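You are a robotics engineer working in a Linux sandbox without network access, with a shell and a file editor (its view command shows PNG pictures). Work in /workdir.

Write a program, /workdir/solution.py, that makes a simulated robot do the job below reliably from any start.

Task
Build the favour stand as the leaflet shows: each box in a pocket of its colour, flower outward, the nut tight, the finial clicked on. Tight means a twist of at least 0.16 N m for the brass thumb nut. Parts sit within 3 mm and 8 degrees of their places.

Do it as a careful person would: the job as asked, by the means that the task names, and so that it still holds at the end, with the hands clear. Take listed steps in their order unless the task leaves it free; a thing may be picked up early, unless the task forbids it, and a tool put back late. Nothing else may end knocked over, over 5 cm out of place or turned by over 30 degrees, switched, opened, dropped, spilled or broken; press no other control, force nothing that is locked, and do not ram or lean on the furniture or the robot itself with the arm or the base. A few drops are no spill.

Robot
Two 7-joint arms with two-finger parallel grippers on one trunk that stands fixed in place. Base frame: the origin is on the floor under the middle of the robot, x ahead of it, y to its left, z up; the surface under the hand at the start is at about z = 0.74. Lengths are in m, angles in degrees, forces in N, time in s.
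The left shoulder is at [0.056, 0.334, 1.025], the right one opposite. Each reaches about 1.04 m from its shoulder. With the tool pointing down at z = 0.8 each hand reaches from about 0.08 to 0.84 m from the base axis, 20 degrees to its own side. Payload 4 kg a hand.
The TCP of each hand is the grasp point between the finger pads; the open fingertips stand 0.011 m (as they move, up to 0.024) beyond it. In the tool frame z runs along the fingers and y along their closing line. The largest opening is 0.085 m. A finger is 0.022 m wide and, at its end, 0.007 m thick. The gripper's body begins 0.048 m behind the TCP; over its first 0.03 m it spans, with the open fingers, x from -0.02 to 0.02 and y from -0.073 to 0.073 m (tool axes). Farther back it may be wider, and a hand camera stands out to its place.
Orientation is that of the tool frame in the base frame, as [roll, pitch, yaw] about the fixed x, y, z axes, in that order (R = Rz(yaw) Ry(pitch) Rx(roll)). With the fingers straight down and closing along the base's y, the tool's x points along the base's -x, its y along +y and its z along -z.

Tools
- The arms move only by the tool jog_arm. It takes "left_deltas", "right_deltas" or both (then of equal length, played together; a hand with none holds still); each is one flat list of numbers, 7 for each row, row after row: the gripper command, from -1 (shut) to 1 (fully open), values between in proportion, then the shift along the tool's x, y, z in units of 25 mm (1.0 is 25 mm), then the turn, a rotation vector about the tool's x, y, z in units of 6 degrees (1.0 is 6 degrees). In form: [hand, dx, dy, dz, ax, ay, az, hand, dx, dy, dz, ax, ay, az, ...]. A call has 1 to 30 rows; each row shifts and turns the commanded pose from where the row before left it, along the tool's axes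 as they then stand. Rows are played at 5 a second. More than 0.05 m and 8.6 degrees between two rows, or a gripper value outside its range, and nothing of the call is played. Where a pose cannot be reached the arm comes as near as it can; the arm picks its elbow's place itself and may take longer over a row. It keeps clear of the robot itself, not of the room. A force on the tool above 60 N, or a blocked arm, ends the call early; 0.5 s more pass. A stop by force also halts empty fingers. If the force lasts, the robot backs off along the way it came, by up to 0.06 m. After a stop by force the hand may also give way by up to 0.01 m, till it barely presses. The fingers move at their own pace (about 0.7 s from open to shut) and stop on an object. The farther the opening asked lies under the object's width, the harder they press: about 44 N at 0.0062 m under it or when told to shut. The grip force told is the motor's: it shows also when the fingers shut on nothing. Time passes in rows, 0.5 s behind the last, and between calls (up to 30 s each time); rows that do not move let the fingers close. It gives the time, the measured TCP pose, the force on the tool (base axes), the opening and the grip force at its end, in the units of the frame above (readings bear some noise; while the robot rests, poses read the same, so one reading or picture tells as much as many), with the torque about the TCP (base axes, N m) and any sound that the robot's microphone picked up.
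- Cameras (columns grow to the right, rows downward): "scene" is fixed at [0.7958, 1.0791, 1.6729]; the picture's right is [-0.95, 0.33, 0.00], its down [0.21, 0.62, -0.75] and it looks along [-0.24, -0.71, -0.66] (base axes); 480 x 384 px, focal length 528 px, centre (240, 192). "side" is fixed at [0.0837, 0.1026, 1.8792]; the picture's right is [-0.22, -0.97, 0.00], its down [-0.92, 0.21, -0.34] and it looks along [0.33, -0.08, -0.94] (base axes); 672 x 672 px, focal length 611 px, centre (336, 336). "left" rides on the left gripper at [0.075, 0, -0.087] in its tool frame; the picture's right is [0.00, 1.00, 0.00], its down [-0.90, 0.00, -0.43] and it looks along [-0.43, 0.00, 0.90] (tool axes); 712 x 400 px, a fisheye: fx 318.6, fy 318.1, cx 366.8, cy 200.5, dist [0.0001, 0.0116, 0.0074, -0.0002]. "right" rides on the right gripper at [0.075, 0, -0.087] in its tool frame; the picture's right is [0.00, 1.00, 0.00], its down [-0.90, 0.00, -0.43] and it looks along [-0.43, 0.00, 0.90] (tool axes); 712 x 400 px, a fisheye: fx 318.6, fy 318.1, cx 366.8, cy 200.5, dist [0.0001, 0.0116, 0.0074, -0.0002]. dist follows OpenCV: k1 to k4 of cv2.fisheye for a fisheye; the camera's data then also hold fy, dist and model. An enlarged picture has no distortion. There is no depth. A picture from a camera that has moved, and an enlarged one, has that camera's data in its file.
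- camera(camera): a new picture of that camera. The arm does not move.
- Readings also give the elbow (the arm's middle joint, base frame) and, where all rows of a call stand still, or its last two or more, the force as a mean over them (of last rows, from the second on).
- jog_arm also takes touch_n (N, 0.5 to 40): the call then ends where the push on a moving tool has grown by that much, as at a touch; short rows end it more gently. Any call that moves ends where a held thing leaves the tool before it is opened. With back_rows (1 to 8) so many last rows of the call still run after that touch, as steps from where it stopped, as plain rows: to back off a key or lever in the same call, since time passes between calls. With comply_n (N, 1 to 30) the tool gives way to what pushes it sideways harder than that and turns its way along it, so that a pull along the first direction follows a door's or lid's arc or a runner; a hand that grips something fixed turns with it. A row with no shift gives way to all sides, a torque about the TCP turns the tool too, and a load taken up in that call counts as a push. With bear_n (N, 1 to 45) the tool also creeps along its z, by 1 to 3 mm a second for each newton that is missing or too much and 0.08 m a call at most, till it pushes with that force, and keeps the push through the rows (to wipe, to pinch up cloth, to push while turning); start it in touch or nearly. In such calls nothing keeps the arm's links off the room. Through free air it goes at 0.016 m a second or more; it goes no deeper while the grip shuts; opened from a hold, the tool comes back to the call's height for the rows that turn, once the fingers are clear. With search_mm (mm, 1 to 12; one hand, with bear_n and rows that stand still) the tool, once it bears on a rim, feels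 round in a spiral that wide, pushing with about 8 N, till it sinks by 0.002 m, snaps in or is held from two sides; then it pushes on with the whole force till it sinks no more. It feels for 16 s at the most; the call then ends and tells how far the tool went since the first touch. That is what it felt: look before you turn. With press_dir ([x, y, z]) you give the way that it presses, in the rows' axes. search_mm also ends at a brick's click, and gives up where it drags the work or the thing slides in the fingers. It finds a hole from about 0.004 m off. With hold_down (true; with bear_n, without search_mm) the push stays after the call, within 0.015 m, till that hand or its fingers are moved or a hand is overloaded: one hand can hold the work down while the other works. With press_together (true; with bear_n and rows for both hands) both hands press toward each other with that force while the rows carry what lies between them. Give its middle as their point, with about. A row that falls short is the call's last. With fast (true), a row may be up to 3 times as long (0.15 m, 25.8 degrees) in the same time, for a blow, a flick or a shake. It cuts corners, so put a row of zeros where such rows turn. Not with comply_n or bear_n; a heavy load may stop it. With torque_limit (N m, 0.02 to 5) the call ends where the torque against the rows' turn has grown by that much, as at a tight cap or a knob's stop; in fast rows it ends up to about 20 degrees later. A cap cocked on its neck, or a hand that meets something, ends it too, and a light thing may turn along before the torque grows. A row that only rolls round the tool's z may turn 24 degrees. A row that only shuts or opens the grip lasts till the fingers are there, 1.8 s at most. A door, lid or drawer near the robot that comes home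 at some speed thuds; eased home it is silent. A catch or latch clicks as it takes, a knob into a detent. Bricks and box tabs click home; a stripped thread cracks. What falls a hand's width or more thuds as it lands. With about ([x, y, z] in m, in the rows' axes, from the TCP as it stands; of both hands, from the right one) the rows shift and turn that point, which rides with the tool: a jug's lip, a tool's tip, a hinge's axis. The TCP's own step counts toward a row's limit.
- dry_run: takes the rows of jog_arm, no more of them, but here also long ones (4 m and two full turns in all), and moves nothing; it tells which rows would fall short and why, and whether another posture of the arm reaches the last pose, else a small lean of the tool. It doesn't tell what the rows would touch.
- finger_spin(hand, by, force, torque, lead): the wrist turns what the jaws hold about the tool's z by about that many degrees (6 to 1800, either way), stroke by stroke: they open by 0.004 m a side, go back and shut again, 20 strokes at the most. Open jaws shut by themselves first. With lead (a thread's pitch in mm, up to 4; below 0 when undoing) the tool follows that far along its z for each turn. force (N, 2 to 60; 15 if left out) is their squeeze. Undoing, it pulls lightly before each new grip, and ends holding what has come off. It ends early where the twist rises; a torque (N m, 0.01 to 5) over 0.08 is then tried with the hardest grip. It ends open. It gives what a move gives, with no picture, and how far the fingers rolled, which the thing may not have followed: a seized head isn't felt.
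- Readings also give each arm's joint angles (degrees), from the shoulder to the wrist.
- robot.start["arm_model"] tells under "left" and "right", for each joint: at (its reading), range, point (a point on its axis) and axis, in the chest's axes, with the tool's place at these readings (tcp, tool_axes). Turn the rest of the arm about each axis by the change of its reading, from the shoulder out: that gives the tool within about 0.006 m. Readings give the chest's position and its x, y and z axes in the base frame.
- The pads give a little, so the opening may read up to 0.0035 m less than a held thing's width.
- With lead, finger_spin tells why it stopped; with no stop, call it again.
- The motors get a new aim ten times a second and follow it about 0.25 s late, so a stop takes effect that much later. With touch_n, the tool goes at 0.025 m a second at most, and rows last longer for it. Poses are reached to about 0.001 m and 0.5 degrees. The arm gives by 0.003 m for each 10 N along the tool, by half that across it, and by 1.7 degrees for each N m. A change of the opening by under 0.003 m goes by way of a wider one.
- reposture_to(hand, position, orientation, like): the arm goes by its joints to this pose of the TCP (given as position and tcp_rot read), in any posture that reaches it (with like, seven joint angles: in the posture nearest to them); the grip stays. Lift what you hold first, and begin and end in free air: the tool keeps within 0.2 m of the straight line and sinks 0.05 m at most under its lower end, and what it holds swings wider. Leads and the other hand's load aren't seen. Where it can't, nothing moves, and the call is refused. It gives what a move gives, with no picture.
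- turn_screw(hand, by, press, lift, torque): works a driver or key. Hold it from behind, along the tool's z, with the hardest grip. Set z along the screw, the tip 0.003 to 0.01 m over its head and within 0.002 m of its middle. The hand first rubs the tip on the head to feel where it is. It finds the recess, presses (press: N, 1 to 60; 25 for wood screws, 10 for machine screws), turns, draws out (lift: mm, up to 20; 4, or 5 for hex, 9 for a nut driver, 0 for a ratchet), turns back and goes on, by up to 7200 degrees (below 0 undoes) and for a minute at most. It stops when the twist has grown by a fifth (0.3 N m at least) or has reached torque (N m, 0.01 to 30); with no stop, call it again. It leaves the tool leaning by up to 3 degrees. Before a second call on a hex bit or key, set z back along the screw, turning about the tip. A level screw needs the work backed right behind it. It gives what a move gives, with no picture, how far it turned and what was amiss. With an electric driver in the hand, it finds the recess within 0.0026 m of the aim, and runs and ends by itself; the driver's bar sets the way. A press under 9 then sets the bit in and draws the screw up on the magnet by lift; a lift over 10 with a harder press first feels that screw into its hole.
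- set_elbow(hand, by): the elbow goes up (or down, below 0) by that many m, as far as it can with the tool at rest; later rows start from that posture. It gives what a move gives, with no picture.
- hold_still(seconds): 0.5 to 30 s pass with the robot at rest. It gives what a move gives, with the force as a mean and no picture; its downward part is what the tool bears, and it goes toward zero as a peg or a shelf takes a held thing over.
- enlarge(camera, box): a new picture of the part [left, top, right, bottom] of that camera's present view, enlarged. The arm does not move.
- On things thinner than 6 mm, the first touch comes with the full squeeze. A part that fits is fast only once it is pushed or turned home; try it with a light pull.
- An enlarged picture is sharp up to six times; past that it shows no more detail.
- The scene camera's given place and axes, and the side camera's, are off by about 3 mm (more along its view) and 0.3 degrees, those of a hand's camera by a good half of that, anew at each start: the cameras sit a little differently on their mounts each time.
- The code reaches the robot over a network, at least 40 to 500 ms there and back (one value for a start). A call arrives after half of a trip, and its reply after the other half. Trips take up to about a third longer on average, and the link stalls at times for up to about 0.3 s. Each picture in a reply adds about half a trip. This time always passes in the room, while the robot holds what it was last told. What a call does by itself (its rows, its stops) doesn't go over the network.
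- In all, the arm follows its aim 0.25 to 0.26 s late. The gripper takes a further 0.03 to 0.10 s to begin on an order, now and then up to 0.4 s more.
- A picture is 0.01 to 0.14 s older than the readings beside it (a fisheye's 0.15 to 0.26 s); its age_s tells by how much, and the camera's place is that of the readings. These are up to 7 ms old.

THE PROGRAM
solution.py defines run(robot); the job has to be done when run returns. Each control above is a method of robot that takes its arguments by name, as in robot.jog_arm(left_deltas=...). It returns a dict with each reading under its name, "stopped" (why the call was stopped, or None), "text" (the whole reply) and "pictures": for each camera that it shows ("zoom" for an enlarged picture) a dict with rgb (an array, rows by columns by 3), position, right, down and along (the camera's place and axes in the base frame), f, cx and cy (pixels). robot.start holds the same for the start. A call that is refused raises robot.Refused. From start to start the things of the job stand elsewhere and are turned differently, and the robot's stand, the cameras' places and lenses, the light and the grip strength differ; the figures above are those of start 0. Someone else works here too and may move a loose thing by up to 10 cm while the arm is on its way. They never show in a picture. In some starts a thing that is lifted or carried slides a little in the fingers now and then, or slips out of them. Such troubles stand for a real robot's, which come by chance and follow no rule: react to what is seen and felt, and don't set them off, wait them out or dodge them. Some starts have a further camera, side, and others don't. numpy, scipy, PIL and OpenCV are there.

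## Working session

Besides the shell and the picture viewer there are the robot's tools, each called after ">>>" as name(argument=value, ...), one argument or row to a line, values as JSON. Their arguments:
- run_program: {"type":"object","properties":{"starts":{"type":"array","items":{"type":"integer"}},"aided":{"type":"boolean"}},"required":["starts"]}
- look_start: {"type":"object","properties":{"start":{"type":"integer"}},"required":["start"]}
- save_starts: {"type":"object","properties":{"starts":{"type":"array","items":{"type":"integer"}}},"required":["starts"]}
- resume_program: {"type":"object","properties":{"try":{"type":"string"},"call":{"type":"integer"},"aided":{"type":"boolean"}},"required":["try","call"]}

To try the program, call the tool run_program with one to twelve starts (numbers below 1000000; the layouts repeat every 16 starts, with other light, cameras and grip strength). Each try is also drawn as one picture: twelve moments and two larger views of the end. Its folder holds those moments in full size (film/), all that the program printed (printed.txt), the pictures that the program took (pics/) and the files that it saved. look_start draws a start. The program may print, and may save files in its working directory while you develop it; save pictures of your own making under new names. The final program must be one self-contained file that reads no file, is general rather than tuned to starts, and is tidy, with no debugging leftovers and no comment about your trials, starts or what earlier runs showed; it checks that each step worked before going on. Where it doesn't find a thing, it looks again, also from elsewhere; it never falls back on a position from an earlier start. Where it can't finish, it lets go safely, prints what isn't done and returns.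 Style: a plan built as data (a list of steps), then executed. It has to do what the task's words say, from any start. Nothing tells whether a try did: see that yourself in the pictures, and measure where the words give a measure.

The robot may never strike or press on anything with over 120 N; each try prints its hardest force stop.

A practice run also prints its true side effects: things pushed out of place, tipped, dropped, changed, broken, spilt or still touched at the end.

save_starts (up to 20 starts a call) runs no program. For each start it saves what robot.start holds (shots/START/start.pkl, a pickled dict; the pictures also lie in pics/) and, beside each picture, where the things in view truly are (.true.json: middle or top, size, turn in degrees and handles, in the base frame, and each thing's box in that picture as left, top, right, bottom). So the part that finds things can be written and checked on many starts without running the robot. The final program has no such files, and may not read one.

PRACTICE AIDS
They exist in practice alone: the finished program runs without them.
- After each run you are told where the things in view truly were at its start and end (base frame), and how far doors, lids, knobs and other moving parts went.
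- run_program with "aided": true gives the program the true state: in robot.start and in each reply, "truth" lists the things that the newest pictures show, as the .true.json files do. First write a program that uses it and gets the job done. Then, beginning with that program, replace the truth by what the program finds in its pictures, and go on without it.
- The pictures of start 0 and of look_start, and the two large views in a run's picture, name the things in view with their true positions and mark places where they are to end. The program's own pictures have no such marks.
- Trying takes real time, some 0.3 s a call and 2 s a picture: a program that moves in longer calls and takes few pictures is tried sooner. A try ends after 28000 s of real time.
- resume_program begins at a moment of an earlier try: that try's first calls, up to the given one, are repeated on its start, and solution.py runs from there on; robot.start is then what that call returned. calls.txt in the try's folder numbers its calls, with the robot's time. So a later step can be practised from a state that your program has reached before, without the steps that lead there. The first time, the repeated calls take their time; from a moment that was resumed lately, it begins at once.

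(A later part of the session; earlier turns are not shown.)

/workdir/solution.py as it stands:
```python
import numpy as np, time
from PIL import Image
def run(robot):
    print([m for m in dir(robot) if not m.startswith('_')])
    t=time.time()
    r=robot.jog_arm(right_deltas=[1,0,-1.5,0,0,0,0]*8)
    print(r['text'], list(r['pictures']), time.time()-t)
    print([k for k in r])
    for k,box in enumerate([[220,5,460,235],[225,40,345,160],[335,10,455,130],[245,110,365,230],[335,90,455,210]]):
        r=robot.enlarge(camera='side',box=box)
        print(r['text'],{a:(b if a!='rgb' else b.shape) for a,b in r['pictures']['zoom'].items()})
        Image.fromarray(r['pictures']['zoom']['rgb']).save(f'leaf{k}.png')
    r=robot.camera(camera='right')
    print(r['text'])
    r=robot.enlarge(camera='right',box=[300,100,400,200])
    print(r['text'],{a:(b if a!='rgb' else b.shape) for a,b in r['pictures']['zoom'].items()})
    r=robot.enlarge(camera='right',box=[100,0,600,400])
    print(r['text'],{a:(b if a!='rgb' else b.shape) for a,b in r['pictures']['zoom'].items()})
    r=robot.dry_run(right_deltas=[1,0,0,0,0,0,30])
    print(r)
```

View /workdir/tmp/l.png

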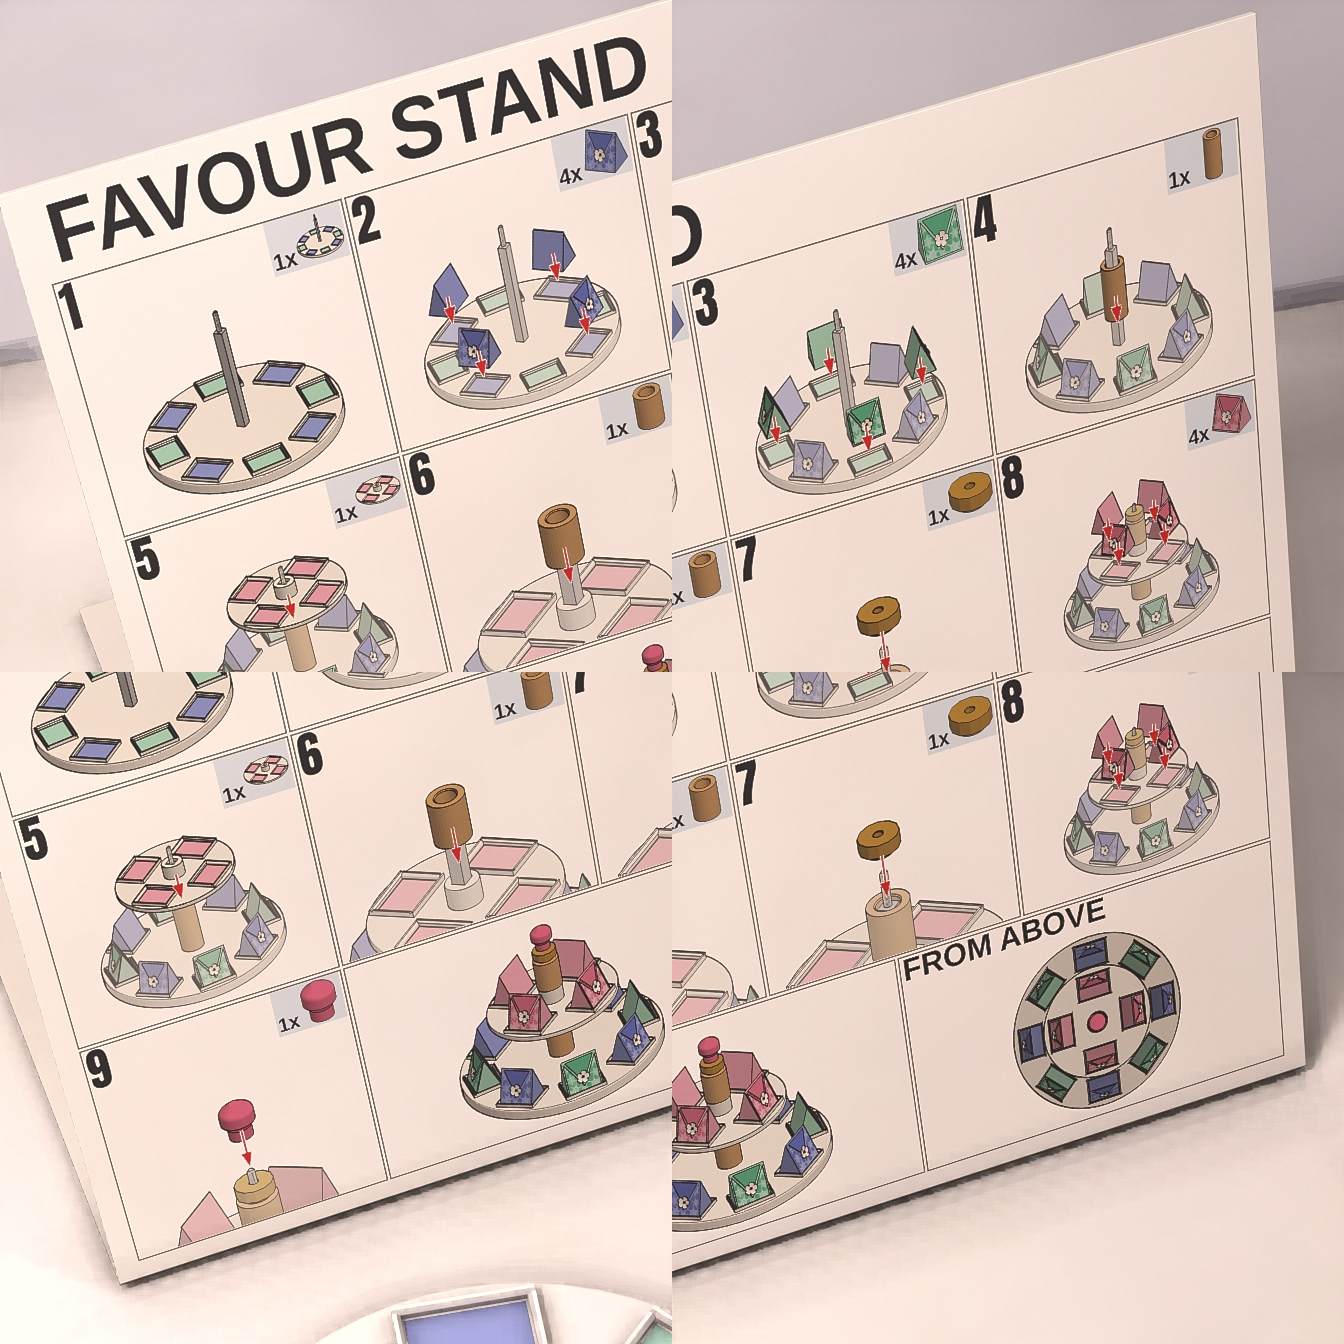

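View /workdir/runs/002_start0/pics/009_zoom.png

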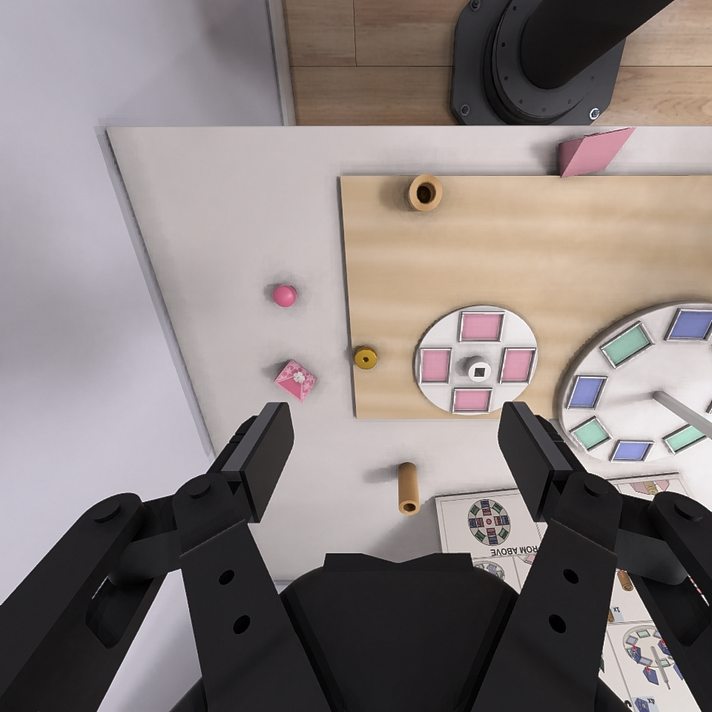

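View /workdir/runs/002_start0/film.png

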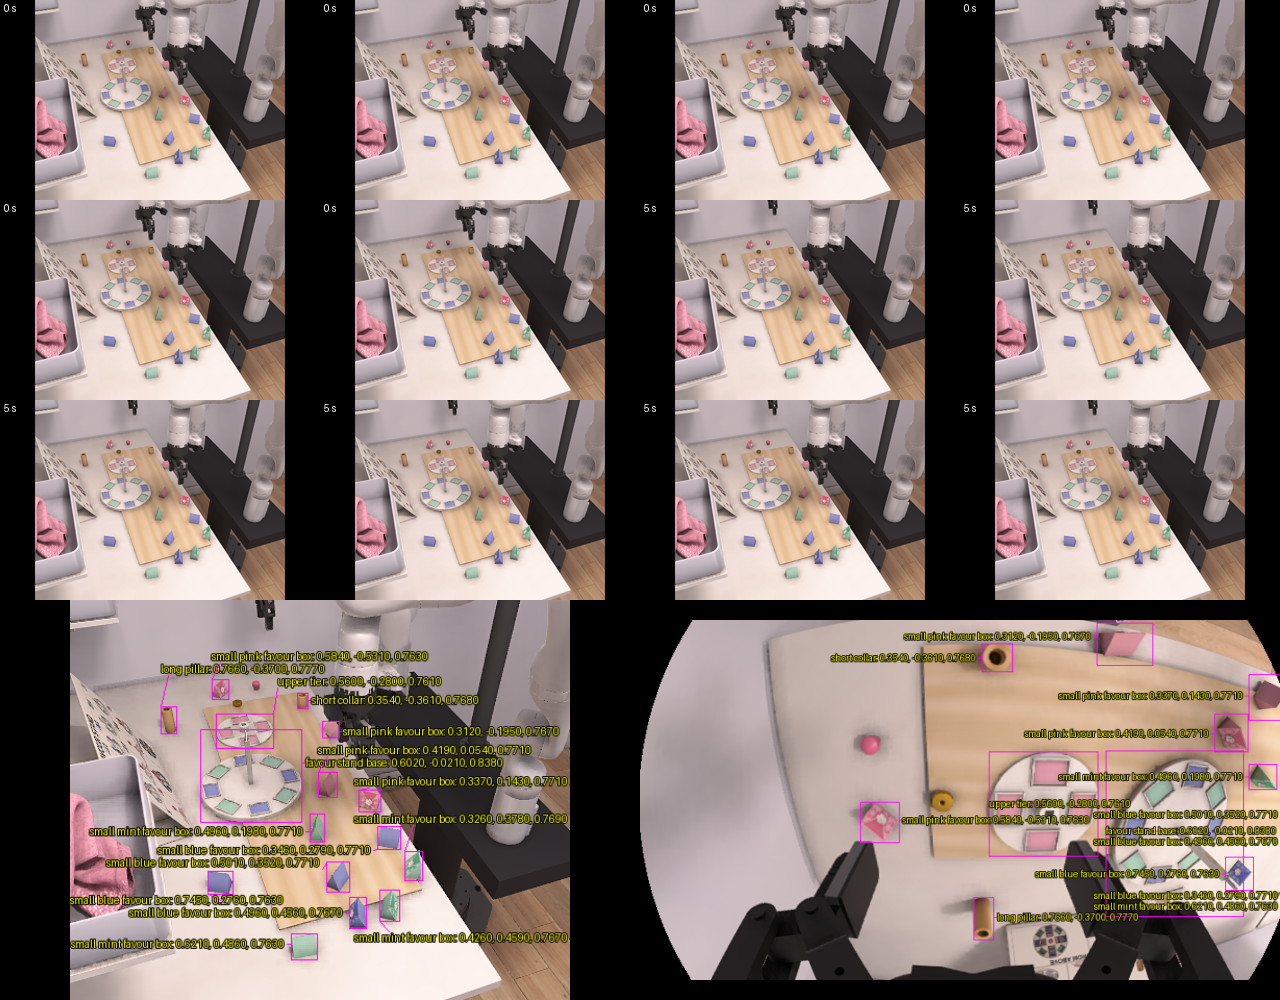

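```bash
cd /workdir; mkdir -p dev; cat > dev/lib0.py <<'E'
import numpy as np, time, pickle
from scipy.spatial.transform import Rotation as Rot
from PIL import Image
def Rz(a): return Rot.from_euler('z',a,degrees=True).as_matrix()
def Ry(a): return Rot.from_euler('y',a,degrees=True).as_matrix()
def Rx(a): return Rot.from_euler('x',a,degrees=True).as_matrix()
DOWN=np.diag([-1.,1,-1])
CAMP=np.array([0.075,0,-0.087])
class B:
    def __init__(s,robot):
        s.r=robot; s.last=robot.start; s.grip={'left':1.,'right':1.}; s.n=0; s.shots=[]
    def pose(s,h):
        return np.array(s.last[h+'_position']),Rot.from_euler('xyz',s.last[h+'_tcp_rot'],degrees=True).as_matrix()
    def rows(s,h,p,R,step=0.04,turn=8):
        p0,R0=s.pose(h)
        rv=Rot.from_matrix(R0.T@R).as_rotvec()
        n=max(1,int(np.ceil(max(np.linalg.norm(p-p0)/step,np.degrees(np.linalg.norm(rv))/turn))))
        out=[]
        for i in range(n):
            Ri=R0@Rot.from_rotvec(rv*i/n).as_matrix()
            out.append([s.grip[h],*(Ri.T@(p-p0)/n/0.025),*(np.degrees(rv)/n/6)])
        return out
    def move(s,h,p,R,step=0.04,turn=8,fix=1,**kw):
        p=np.array(p,float)
        for k in range(fix+1):
            rows=s.rows(h,p,R,step,turn)
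            while rows:
                s.last=s.r.jog_arm(**{h+'_deltas':[float(x) for r in rows[:30] for x in r]},**kw); rows=rows[30:]
            q,Q=s.pose(h)
            print(h,'t',s.last['t'],'err mm',np.round((q-p)*1e3,1),'deg',np.round(Rot.from_matrix(Q@R.T).as_rotvec(degrees=True),2),s.last['stopped'],s.last[h+'_joint angles'],s.last[h+'_contact_force'])
            if s.last['stopped']: break
    def setgrip(s,h,g,n=4):
        s.grip[h]=g
        s.last=s.r.jog_arm(**{h+'_deltas':[g,0,0,0,0,0,0]*n})
        print('grip',g,s.last[h+'_gripper_width'],s.last[h+'_gripper_force'])
    def zoom(s,h,P,rad,tag=''):
        p,R=s.pose(h)
        c=p+R@CAMP
        A=R@np.array([[0,1,0],[-0.9026,0,-0.4305],[-0.4305,0,0.9026]]).T
        v=A.T@(np.array(P)-c); d=np.linalg.norm(v)
        th=np.arccos(v[2]/d); u=v[:2]/max(1e-9,np.linalg.norm(v[:2]))
        thd=th*(1+0.0116*th**4+0.0074*th**6)
        x,y=np.array([366.8,200.5])+318.4*thd*u
        w=318.4*rad/d
        box=[float(x-w),float(y-w),float(x+w),float(y+w)]
        try:
            r=s.r.enlarge(camera=h,box=box)
        except s.r.Refused as e:
            print('refused',box,e); return
        z=r['pictures']['zoom']
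        z=dict(z,hand=h,tcp=p,R=R,tag=tag,box=box,joints=s.last[h+'_joint angles'],width=s.last[h+'_gripper_width'],truth=r.get('truth'))
        pickle.dump(z,open(f'z{s.n:03d}.pkl','wb')); 
        print('zoom',s.n,tag,np.round(box),r['text'],z['f'],z['cx'],z['cy']); s.n+=1
        return z
    def view(s,h,P,dist,yaw=0,tilt=0,**kw):
        """camera's axis through P; tilt 0 = tool straight down"""
        R=Rz(yaw)@DOWN@Ry(tilt)
        a=R@np.array([-0.4305,0,0.9026])
        a=R@Ry(18)@np.array([-0.4305,0,0.9026])
        s.move(h,np.array(P)-a*dist-R@CAMP,R,**kw)
E
cat dev/lib0.py > solution.py; cat >> solution.py <<'E'
def run(robot):
    b=B(robot)
    b.move('left',[0.35,0.45,1.05],DOWN)
    C=np.array([0.602,-0.021,0.76])
    for yaw,tilt,d in [(0,0,0.36),(60,0,0.36),(110,0,0.36),(40,-25,0.36),(-20,0,0.36)]:
        b.view('right',C,d,yaw,tilt)
        b.zoom('right',C,0.14,'base')
    b.view('right',C+[0,0,0.15],0.2,30,-45)
    b.zoom('right',C+[0,0,0.15],0.03,'rod')
    b.zoom('right',C+[0,0,0.08],0.1,'rod')
    b.view('right',C+[0,0,0.15],0.2,30,0)
    b.zoom('right',C+[0,0,0.15],0.03,'rod')
    b.zoom('right',C+[-0.1,0,0.0],0.05,'pocket')
    T=np.array([0.56,-0.28,0.76])
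    for yaw,tilt in [(0,0),(0,-40)]:
        b.view('right',T,0.22,yaw,tilt)
        b.zoom('right',T,0.09,'tier')
        b.zoom('right',T,0.03,'hub')
    for nm,P in [('nut',[0.545,-0.425,0.752]),('finial',[0.465,-0.53,0.755]),('box',[0.584,-0.531,0.763]),('collar',[0.354,-0.361,0.768])]:
        for yaw,tilt in [(0,0),(-10,-35)]:
            b.view('right',P,0.2,yaw,tilt)
            b.zoom('right',P,0.04,nm)
E
```

```text
(no output)
```

>>> run_program(
  starts=[0],
  aided=true,
)

```text
start 0: the program ran to its end; ended at 45 s after 51 calls; force stops 0; side effects: none; picture: runs/003_start0/film.png
truly, at the start (base frame, m): favour stand base middle [0.602, -0.021, 0.838], turned 88.0 degrees; upper tier middle [0.56, -0.28, 0.761], turned -90.0 degrees; long pillar middle [0.766, -0.37, 0.777], turned -177.0 degrees; short collar middle [0.354, -0.361, 0.768], turned -151.0 degrees; small blue favour box middle [0.501, 0.352, 0.771], turned 40.0 degrees; small mint favour box middle [0.326, 0.378, 0.769], turned 69.0 degrees; small blue favour box middle [0.496, 0.456, 0.767], turned 71.0 degrees; small mint favour box middle [0.496, 0.198, 0.771], turned 66.0 degrees; small blue favour box middle [0.346, 0.279, 0.771], turned -34.0 degrees; small mint favour box middle [0.426, 0.459, 0.767], turned -123.0 degrees; small blue favour box middle [0.745, 0.276, 0.763], turned -27.0 degrees; small mint favour box middle [0.621, 0.486, 0.763], turned -6.0 degrees; small pink favour box middle [0.337, 0.143, 0.771], turned 140.0 degrees; small pink favour box middle [0.419, 0.054, 0.771], turned 46.0 degrees; small pink favour box middle [0.312, -0.195, 0.767], turned -80.0 degrees; small pink favour box middle [0.584, -0.531, 0.763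], turned -135.0 degrees
truly, at the end (base frame, m): favour stand base middle [0.602, -0.021, 0.838], turned 88.0 degrees; upper tier middle [0.56, -0.28, 0.761], turned -90.0 degrees; long pillar middle [0.766, -0.37, 0.777], turned -177.0 degrees; short collar middle [0.354, -0.361, 0.768], turned -151.0 degrees; small blue favour box middle [0.501, 0.352, 0.771], turned 40.0 degrees; small mint favour box middle [0.326, 0.378, 0.769], turned 69.0 degrees; small blue favour box middle [0.496, 0.456, 0.767], turned 71.0 degrees; small mint favour box middle [0.496, 0.198, 0.771], turned 66.0 degrees; small blue favour box middle [0.346, 0.279, 0.771], turned -34.0 degrees; small mint favour box middle [0.426, 0.459, 0.767], turned -123.0 degrees; small blue favour box middle [0.745, 0.276, 0.763], turned -27.0 degrees; small mint favour box middle [0.621, 0.486, 0.763], turned -6.0 degrees; small pink favour box middle [0.337, 0.143, 0.771], turned 140.0 degrees; small pink favour box middle [0.419, 0.054, 0.771], turned 46.0 degrees; small pink favour box middle [0.312, -0.195, 0.767], turned -80.0 degrees; small pink favour box middle [0.584, -0.531, 0.763], turned -135.0 degrees
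  7.37] stopped in row 3 (right hand): the arm was blocked (upper arm on something outside); the commanded pose is now the measured one [-49.7, 67.2, -86.2, 95.6, 75.7, 78.4, 132.7] [0.5, 0.0, -0.8]
zoom 5 nut [295.  34. 427. 166.] 4.69 times; it has an f, cx and cy of its own 1493.6 387.9 874.7
right t 37.6 err mm [ 54.1 110.   -3.8] deg [-1.18 -8.    0.22] stopped in row 3 (right hand): the arm was blocked (upper arm on something outside); the commanded pose is now the measured one [-49.5, 63.3, -81.2, 95.3, 70.2, 74.6, 137.5] [-0.3, 0.6, -0.7]
refused [127.19281816448716, -54.09407167657172, 245.6469498476515, 64.36006000659262] -54.09407167657172 is not a number from 0 to 400
right t 38.7 err mm [116.   97.4 -12. ] deg [ 0.62 24.97  9.09] stopped in row 2 (right hand): the arm was blocked (upper arm on something outside); the commanded pose is now the measured one [-52.4, 62.3, -81.6, 99.6, 72.0, 72.0, 135.3] [-0.6, 0.8, -0.4]
refused [135.96804340733553, -46.82167780001339, 258.58207616622633, 75.79235495887741] -46.82167780001339 is not a number from 0 to 400
right t 40.4 err mm [ 0.3 -0.1 -0.3] deg [ 0.1  0.1 -0. ] None [-44.8, 69.3, -77.9, 61.7, 66.0, 89.8, 165.4] [0.0, 0.4, 0.3]
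right t 41.2 err mm [ 0.1 -0.1 -0.1] deg [0. 0. 0.] None [-44.9, 69.2, -77.9, 61.9, 66.1, 89.6, 165.3] [0.4, 0.8, -0.1]
zoom 6 box [303.  37. 431. 164.] 4.87 times; it has an f, cx and cy of its own 1551.8 354.8 890.8
right t 42.4 err mm [64.4 -1.8 -7.7] deg [ 2.21 30.05  8.22] stopped in row 3 (right hand): the arm was blocked (upper arm on something outside); the commanded pose is now the measured one [-49.5, 67.4, -78.8, 71.5, 67.6, 82.9, 159.3] [0.2, 0.7, -0.3]
zoom 7 box [299.  34. 429. 164.] 4.75 times; it has an f, cx and cy of its own 1513.4 371.4 887.0
right t 43.6 err mm [ 211.1 -150.6   -9.2] deg [-0.31 -4.2  -0.41] stopped in row 2 (right hand): the arm was blocked; the commanded pose is now the measured one [-49.6, 67.1, -78.8, 74.7, 66.8, 82.3, 157.4] [0.0, 0.1, -1.1]
refused [560.9803953620858, -234.5778242385132, 646.855284394491, -148.70293520610795] -234.5778242385132 is not a number from 0 to 400
right t 44.6 err mm [ 279.3 -142.7  -21. ] deg [ 2.33 30.25  9.76] stopped in row 2 (right hand): the arm was blocked; the commanded pose is now the measured one [-49.7, 66.8, -78.8, 77.5, 67.0, 80.8, 155.6] [-1.1, 0.4, 1.0]
refused [552.8282794028801, -240.83836517408503, 642.1273988075131, -151.53924576945207] -240.83836517408503 is not a number from 0 to 400
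```

```bash
cd /workdir; cut -c1-220 runs/003_start0/printed.txt | head -48
```

```text
left t 1.6 err mm [-0.8 -0.3 -0.8] deg [-0.2 -0.3 -0. ] None [-87.6, 35.6, -103.8, 103.2, 34.3, 86.7, 158.8] [-0.3, 0.8, -0.1]
left t 2.4 err mm [ 0.4 -0.5 -0.1] deg [0.1 0.4 0.1] None [-86.4, 35.2, -102.9, 102.5, 34.2, 87.5, 158.7] [-1.1, -0.5, 0.5]
right t 4.2 err mm [-1.3 -0.6 -0.7] deg [-0.   0.2  0.1] None [24.0, 55.6, -24.2, 22.8, 20.3, 103.4, 146.6] [0.2, -0.1, 0.2]
right t 5.1 err mm [ 1.1 -0.1  0.5] deg [0. 0. 0.] None [24.2, 56.0, -24.1, 21.7, 20.4, 103.9, 146.9] [0.7, 1.2, -0.4]
refused [243.18394684466296, -24.25142529367669, 490.5957992672445, 223.16042712890487] -24.25142529367669 is not a number from 0 to 400
right t 7.8 err mm [ 5.1 -7.5  0.6] deg [ 2.00e-02 -2.80e-01 -2.09e+01] None [20.7, 63.3, -81.3, 22.1, 71.8, 111.2, 175.0] [0.4, 0.3, 0.2]
right t 9.0 err mm [ 4.4 -7.3  0.5] deg [  0.03  -0.28 -19.6 ] None [20.9, 65.8, -96.5, 22.3, 86.5, 114.5, 175.1] [0.7, 0.4, -0.6]
refused [243.13638451977988, -21.391213789304558, 490.3251445335271, 225.79754622444267] -21.391213789304558 is not a number from 0 to 400
right t 10.1 err mm [26.6 -9.6  0.3] deg [  0.26  -0.28 -68.2 ] None [20.7, 67.5, -105.9, 24.0, 95.1, 116.6, 175.3] [1.0, 0.5, -0.3]
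right t 10.9 err mm [25.7 -9.6 -1.2] deg [  0.75  -0.07 -67.2 ] None [20.1, 68.5, -110.7, 25.8, 98.9, 117.5, 175.2] [1.2, -0.1, -0.7]
refused [240.92225934892554, -22.24461966255157, 489.46151978880323, 226.29464077732612] -22.24461966255157 is not a number from 0 to 400
right t 13.0 err mm [ 1.7 -0.1  1.7] deg [-0.01 -0.27  0.12] None [-17.1, 67.6, -113.3, 95.6, 82.4, 91.5, 135.8] [-0.7, 0.8, 0.2]
right t 13.8 err mm [ 0.2 -0.2 -0.5] deg [-0.14 -0.12  0.12] None [-17.2, 67.7, -113.1, 96.0, 82.3, 91.4, 135.6] [0.2, -0.5, 0.4]
refused [243.67125578834214, -23.32291291224152, 491.6073545986245, 224.61318589804085] -23.32291291224152 is not a number from 0 to 400
right t 16.4 err mm [-2.2 -0.6 -0.6] deg [ 0.02  0.63 -0.3 ] None [16.6, 63.4, -83.7, 25.3, 72.0, 111.7, 115.8] [-0.5, -0.2, 0.9]
right t 17.2 err mm [ 0.5 -0.3 -0. ] deg [-0.22 -0.03  0.3 ] None [16.9, 63.3, -83.3, 25.0, 72.4, 111.4, 116.7] [0.1, -0.1, -0.4]
refused [244.01445576516159, -24.32087099879081, 491.7966876928537, 223.4613609289013] -24.32087099879081 is not a number from 0 to 400
right t 19.9 err mm [ 1.2 -0.1 -1.2] deg [ 0.48 -0.41  0.21] None [-21.1, 57.8, -98.9, 110.8, 99.5, 66.7, 108.4] [0.0, -0.2, 0.8]
right t 20.8 err mm [-0.5 -0.1  0.1] deg [-0.18 -0.11  0.09] None [-20.7, 57.2, -98.9, 110.4, 98.6, 67.3, 108.8] [0.5, 0.1, -0.2]
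zoom 0 rod [320.  53. 415. 148.] 6.61 times; it has an f, cx and cy of its own 2105.2 353.5 1059.9
refused [239.73957692569664, -98.70322947036237, 495.16623685782145, 156.7234304617624] -98.70322947036237 is not a number from 0 to 400
right t 23.5 err mm [-3.6 -1.   0.4] deg [ 0.77 -0.94 -0.2 ] None [24.9, 65.3, -80.9, 12.1, 75.7, 111.1, 172.0] [-0.1, 0.0, 0.0]
right t 24.4 err mm [-1.9 -1.6 -0.4] deg [ 0.22 -0.79 -0.4 ] None [26.9, 65.7, -79.8, 7.9, 76.7, 111.9, 174.4] [-0.3, 0.6, 0.3]
zoom 1 rod [320.  54. 416. 150.] 6.58 times; it has an f, cx and cy of its own 2096.9 349.8 1046.3
refused [370.5041810506073, -41.55975665273589, 460.20696088917333, 48.14302318583017] -41.55975665273589 is not a number from 0 to 400
right t 27.3 err mm [ 2.5  1.3 -1.7] deg [ 0.4 -0.1  0.1] None [-27.0, 70.6, -89.4, 75.9, 70.9, 93.7, 130.6] [0.8, -0.6, 0.0]
right t 28.2 err mm [ 0.2 -0.3  0.8] deg [-0.2  0.1  0. ] None [-27.0, 70.2, -89.2, 75.9, 70.6, 94.2, 130.5] [-0.3, 0.2, -0.6]
refused [238.16713698048733, -29.424071127046204, 497.6630459847169, 230.07183787718338] -29.424071127046204 is not a number from 0 to 400
zoom 2 hub [325.  57. 411. 144.] 7.30 times; it has an f, cx and cy of its own 2326.5 346.5 1132.8
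right t 30.3 err mm [-0.8 -1.1  0.7] deg [ 0.  -0.1  0.3] None [-40.5, 63.7, -92.4, 137.6, 110.8, 79.2, 75.4] [-0.2, 0.8, -0.7]
right t 31.1 err mm [-0.6 -0.2  0. ] deg [ 0.   0.1 -0.2] None [-39.9, 63.6, -92.1, 137.3, 110.5, 79.6, 74.8] [-0.5, 0.1, 0.6]
refused [237.41087227727252, -28.604303160620802, 497.28223306494573, 231.2670576270524] -28.604303160620802 is not a number from 0 to 400
zoom 3 hub [324.  58. 411. 145.] 7.30 times; it has an f, cx and cy of its own 2326.5 351.2 1124.5
right t 33.4 err mm [-1.9  0.3  0.7] deg [ 0.2  0.5 -0.2] None [-43.3, 70.2, -85.0, 79.4, 69.2, 89.2, 144.8] [0.2, -0.1, -0.4]
right t 34.2 err mm [ 0.5 -0.2  1. ] deg [-0.3 -0.1  0.3] None [-43.3, 70.0, -84.9, 79.7, 69.8, 88.8, 144.9] [0.0, -0.4, -0.1]
zoom 4 nut [305.  36. 432. 163.] 4.88 times; it has an f, cx and cy of its own 1554.8 346.5 898.0
right t 35.5 err mm [54.9  0.7 -7.4] deg [ 1.43 25.21  7.37] stopped in row 3 (right hand): the arm was blocked (upper arm on something outside); the commanded pose is now the measured one [-49.7, 67.2, -86.2, 95.6, 75.7
zoom 5 nut [295.  34. 427. 166.] 4.69 times; it has an f, cx and cy of its own 1493.6 387.9 874.7
right t 37.6 err mm [ 54.1 110.   -3.8] deg [-1.18 -8.    0.22] stopped in row 3 (right hand): the arm was blocked (upper arm on something outside); the commanded pose is now the measured one [-49.5, 63.3, -81.2, 95.3, 7
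refused [127.19281816448716, -54.09407167657172, 245.6469498476515, 64.36006000659262] -54.09407167657172 is not a number from 0 to 400
right t 38.7 err mm [116.   97.4 -12. ] deg [ 0.62 24.97  9.09] stopped in row 2 (right hand): the arm was blocked (upper arm on something outside); the commanded pose is now the measured one [-52.4, 62.3, -81.6, 99.6, 7
refused [135.96804340733553, -46.82167780001339, 258.58207616622633, 75.79235495887741] -46.82167780001339 is not a number from 0 to 400
right t 40.4 err mm [ 0.3 -0.1 -0.3] deg [ 0.1  0.1 -0. ] None [-44.8, 69.3, -77.9, 61.7, 66.0, 89.8, 165.4] [0.0, 0.4, 0.3]
right t 41.2 err mm [ 0.1 -0.1 -0.1] deg [0. 0. 0.] None [-44.9, 69.2, -77.9, 61.9, 66.1, 89.6, 165.3] [0.4, 0.8, -0.1]
zoom 6 box [303.  37. 431. 164.] 4.87 times; it has an f, cx and cy of its own 1551.8 354.8 890.8
right t 42.4 err mm [64.4 -1.8 -7.7] deg [ 2.21 30.05  8.22] stopped in row 3 (right hand): the arm was blocked (upper arm on something outside); the commanded pose is now the measured one [-49.5, 67.4, -78.8, 71.5, 67.6
zoom 7 box [299.  34. 429. 164.] 4.75 times; it has an f, cx and cy of its own 1513.4 371.4 887.0
right t 43.6 err mm [ 211.1 -150.6   -9.2] deg [-0.31 -4.2  -0.41] stopped in row 2 (right hand): the arm was blocked; the commanded pose is now the measured one [-49.6, 67.1, -78.8, 74.7, 66.8, 82.3, 157.4] [0.0, 0.1, -
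```

View /workdir/runs/003_start0/film.png

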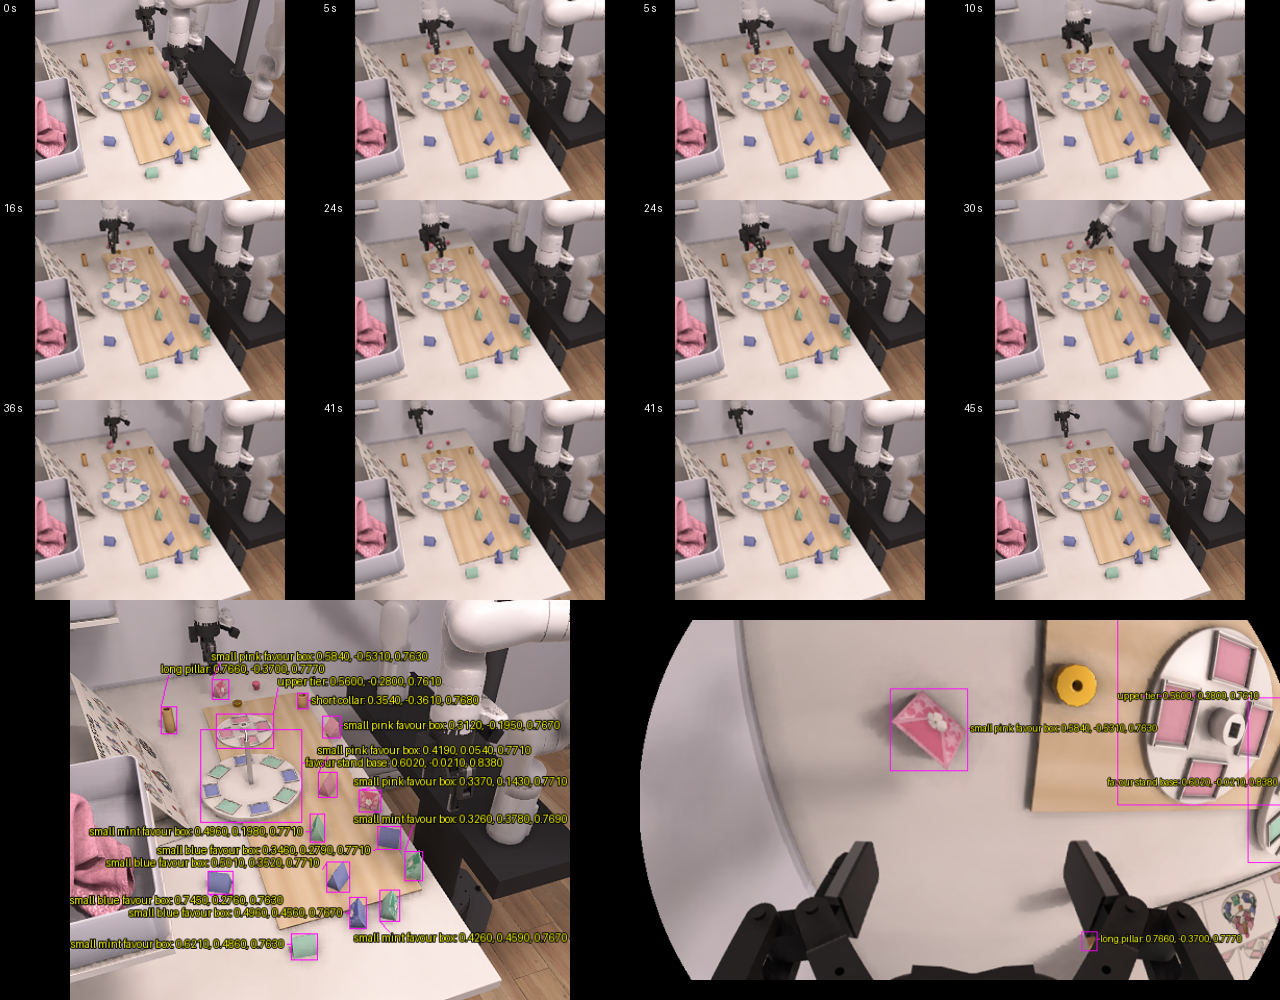

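```bash
cd /workdir; cat > dev/zm.py <<'E'
import pickle,sys,glob,numpy as np,cv2
from PIL import Image
def mont(ims,cols,size=None):
    if size: ims=[cv2.resize(i,(size,int(size*i.shape[0]/i.shape[1])),interpolation=cv2.INTER_AREA) for i in ims]
    H=max(i.shape[0] for i in ims);W=max(i.shape[1] for i in ims)
    ims=[np.pad(i,((0,H-i.shape[0]),(0,W-i.shape[1]),(0,0))) for i in ims]
    while len(ims)%cols: ims.append(np.zeros_like(ims[0]))
    return np.vstack([np.hstack(ims[i:i+cols]) for i in range(0,len(ims),cols)])
if __name__=='__main__':
    d=sys.argv[1]; cols=int(sys.argv[2]); size=int(sys.argv[3]); ims=[]
    for k in sys.argv[4:]:
        z=pickle.load(open(f'{d}/z{int(k):03d}.pkl','rb')); im=z['rgb'].copy()
        cv2.putText(im,f"{k} {z.get('tag','')}",(5,25),0,0.8,(255,0,0),2); ims.append(im)
    Image.fromarray(mont(ims,cols,size)).save('tmp/m.png')
E
python3 dev/zm.py runs/003_start0 3 560 0 1 2 3 4 6
```

```text
(no output)
```

View /workdir/tmp/m.png

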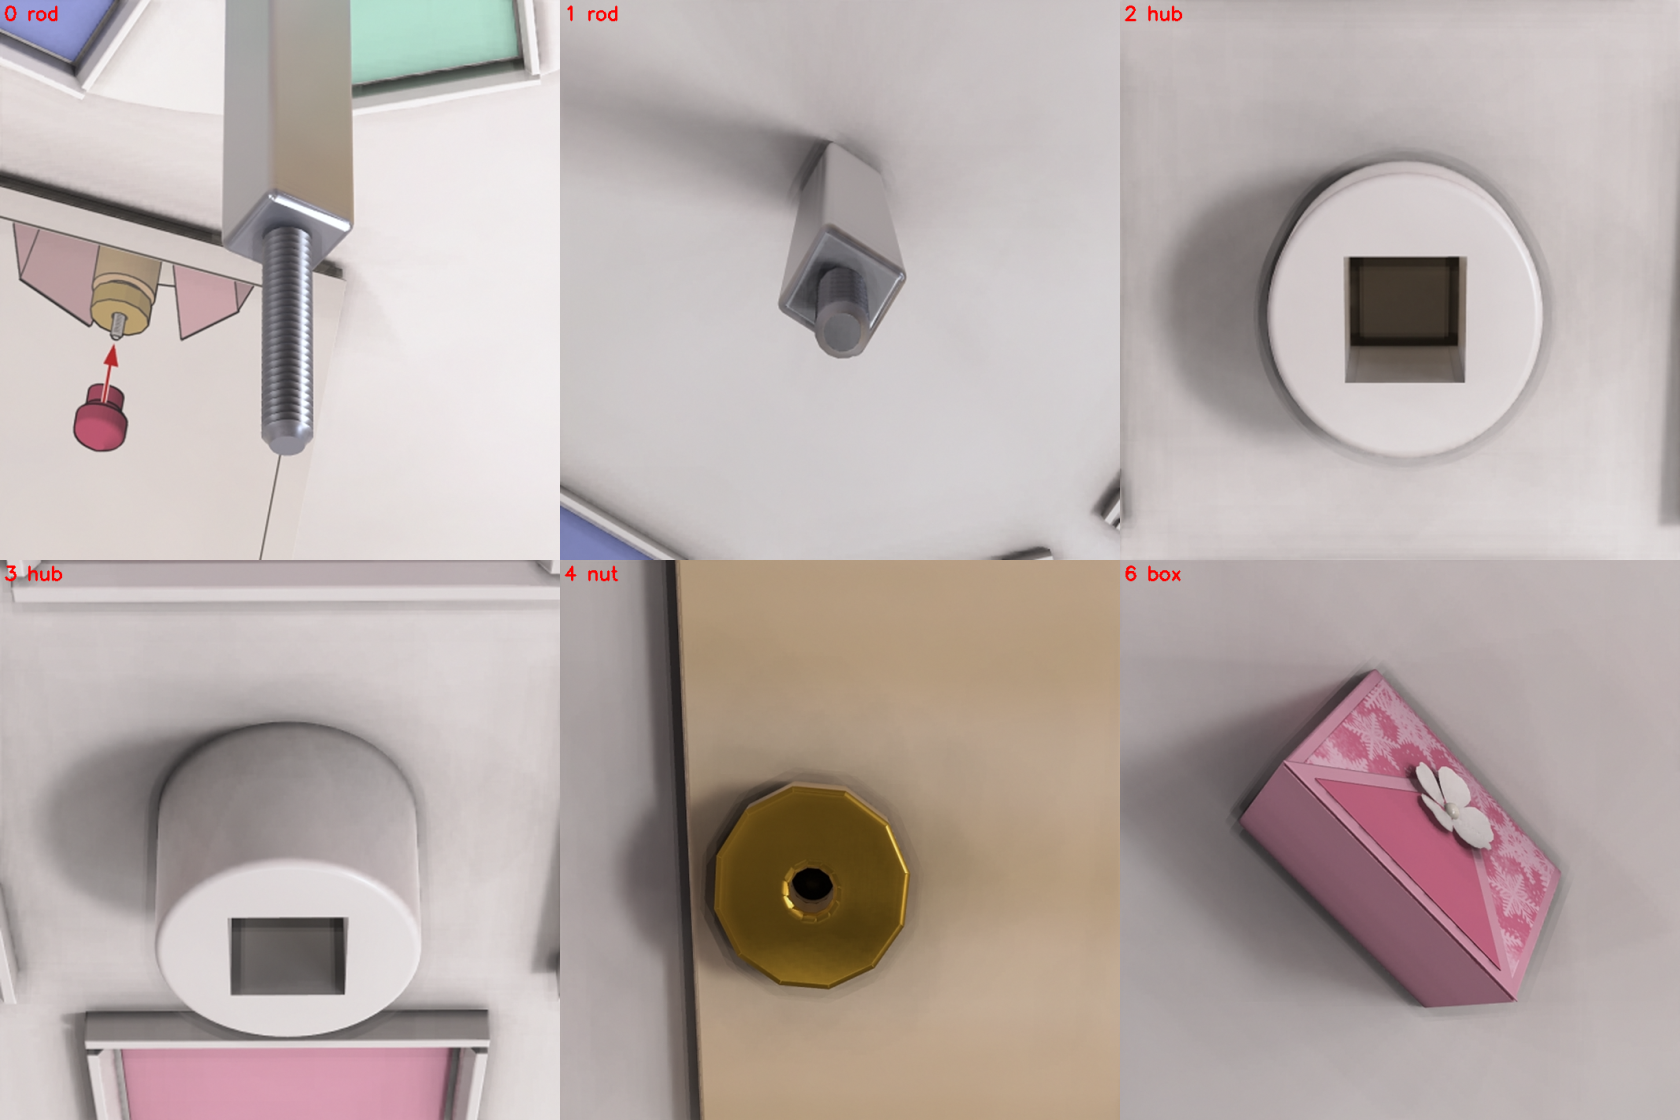

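```bash
cd /workdir; cat > dev/kin.py <<'E'
import numpy as np
from scipy.spatial.transform import Rotation as Rot
def skew(a): return np.array([[0,-a[2],a[1]],[a[2],0,-a[0]],[-a[1],a[0],0.]])
class Arm:
    def __init__(s,start,h):
        m=start['arm_model'][h]; A=np.array(start['chest axes']).T; c=np.array(start['chest position'])
        s.at=np.radians(m['at']); s.lim=np.radians(m['range'])
        s.pt=np.array(m['point'])@A.T+c; s.ax=np.array(m['axis'])@A.T; s.ax/=np.linalg.norm(s.ax,axis=1)[:,None]
        s.tcp=A@m['tcp']+c; s.R=A@np.array(m['tool_axes']).T
        s.K=[skew(a) for a in s.ax]; s.K2=[k@k for k in s.K]
    def fk(s,q):
        R=np.eye(3); t=np.zeros(3); P=[];X=[]
        for i,d in enumerate(q-s.at):
            P.append(R@s.pt[i]+t); X.append(R@s.ax[i])
            E=np.eye(3)+np.sin(d)*s.K[i]+(1-np.cos(d))*s.K2[i]
            t=t+R@(s.pt[i]-E@s.pt[i]); R=R@E
        return R@s.tcp+t,R@s.R,np.array(P),np.array(X)
E
cat > tmp/k.py <<'E'
import sys,pickle,glob; sys.path.insert(0,'dev')
from kin import *
np.set_printoptions(precision=4,suppress=True,linewidth=160)
s=pickle.load(open('shots/0/start.pkl','rb'))
a=Arm(s,'right')
for f in sorted(glob.glob('runs/003_start0/z*.pkl')):
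    z=pickle.load(open(f,'rb'))
    p,R,P,X=a.fk(np.radians(z['joints']))
    print((p-z['tcp'])*1e3,Rot.from_matrix(R@z['R'].T).as_rotvec(degrees=True),'elbow',P[3],'cam',z['R'].T@(z['position']-z['tcp']))
for h in ('left','right'):
  for st in (0,5):
    a=Arm(pickle.load(open(f'shots/{st}/start.pkl','rb')),h)
    p,R,P,X=a.fk(np.zeros(7)); print(h,st,p,R.ravel()); 
    if st==0: print(np.hstack([P,X]))
E
python3 tmp/k.py
```

```text
[-0.365   0.5477 -0.1404] [-0.0613 -0.0414  0.0547] elbow [ 0.3833 -0.4655  1.258 ] cam [ 0.0755 -0.0005 -0.087 ]
[-0.0799  0.4152  0.1785] [0.0155 0.0275 0.0501] elbow [ 0.4045 -0.1669  1.2037] cam [ 0.075  -0.0001 -0.0873]
[ 0.2907  0.0522 -0.142 ] [ 0.0273  0.0145 -0.0349] elbow [ 0.4057 -0.5189  1.1733] cam [ 0.0749 -0.0004 -0.0869]
[-0.0656  0.5148 -0.3184] [-0.038   0.0228  0.0151] elbow [ 0.3394 -0.5789  1.2176] cam [ 0.075  -0.0004 -0.0869]
[ 0.6011 -0.3574  0.232 ] [-0.0196 -0.1101 -0.0881] elbow [ 0.3387 -0.6076  1.1747] cam [ 0.0749 -0.0004 -0.0869]
[ 0.8563  0.5439 -0.0769] [ 0.0755 -0.119   0.0761] elbow [ 0.3008 -0.631   1.1937] cam [ 0.0749 -0.0008 -0.0864]
[0.657  0.4776 0.409 ] [-0.01   -0.0767  0.0251] elbow [ 0.3299 -0.6132  1.1801] cam [ 0.0751 -0.0003 -0.0868]
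[ 0.4275 -0.7247  0.0908] [-0.0602 -0.0506  0.0184] elbow [ 0.3029 -0.6301  1.1923] cam [ 0.0747 -0.0006 -0.0869]
left 0 [0.06   0.3287 2.0694] [-1.      0.0005  0.     -0.0005 -1.     -0.0001  0.     -0.0001  1.    ]
[[ 0.0599  0.3301  0.8964  0.      0.     -1.    ]
 [ 0.0599  0.3355  1.0248 -0.0005  1.      0.    ]
 [ 0.0599  0.3419  1.2351  0.0001 -0.      1.    ]
 [ 0.06    0.3354  1.4455 -0.0004  1.      0.0001]
 [ 0.06    0.3291  1.654   0.0001  0.      1.    ]
 [ 0.06    0.3289  1.7599 -0.0005  1.      0.0001]
 [ 0.06    0.3287  1.9273  0.     -0.0001  1.    ]]
left 5 [0.0598 0.3286 2.0694] [-1. -0.  0.  0. -1. -0.  0. -0.  1.]
right 0 [ 0.0601 -0.3286  2.0694] [-1.      0.0003  0.0001 -0.0003 -1.     -0.      0.0001 -0.      1.    ]
[[ 0.0601 -0.3299  0.8964  0.      0.      1.    ]
 [ 0.0602 -0.3353  1.0248 -0.0004  1.      0.    ]
 [ 0.0602 -0.3417  1.2352 -0.     -0.     -1.    ]
 [ 0.0601 -0.3352  1.4455 -0.0004  1.      0.    ]
 [ 0.06   -0.3288  1.654  -0.     -0.     -1.    ]
 [ 0.0601 -0.3287  1.7599 -0.0003  1.      0.0001]
 [ 0.0601 -0.3286  1.9273 -0.0001  0.     -1.    ]]
right 5 [ 0.0599 -0.3288  2.0695] [-1.     -0.0001  0.0001  0.0001 -1.     -0.0001  0.0001 -0.0001  1.    ]
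```

```bash
cd /workdir; ls . dev tmp runs
```

```text
.:
dev
pics
runs
shots
solution.py
start0
tmp

dev:
kin.py
lib0.py
zm.py

runs:
002_start0
003_start0

tmp:
k.py
l.png
m.png
mont.py
scene.png
side0.png
side1.png
side2.png
side3.png
tab.py
```

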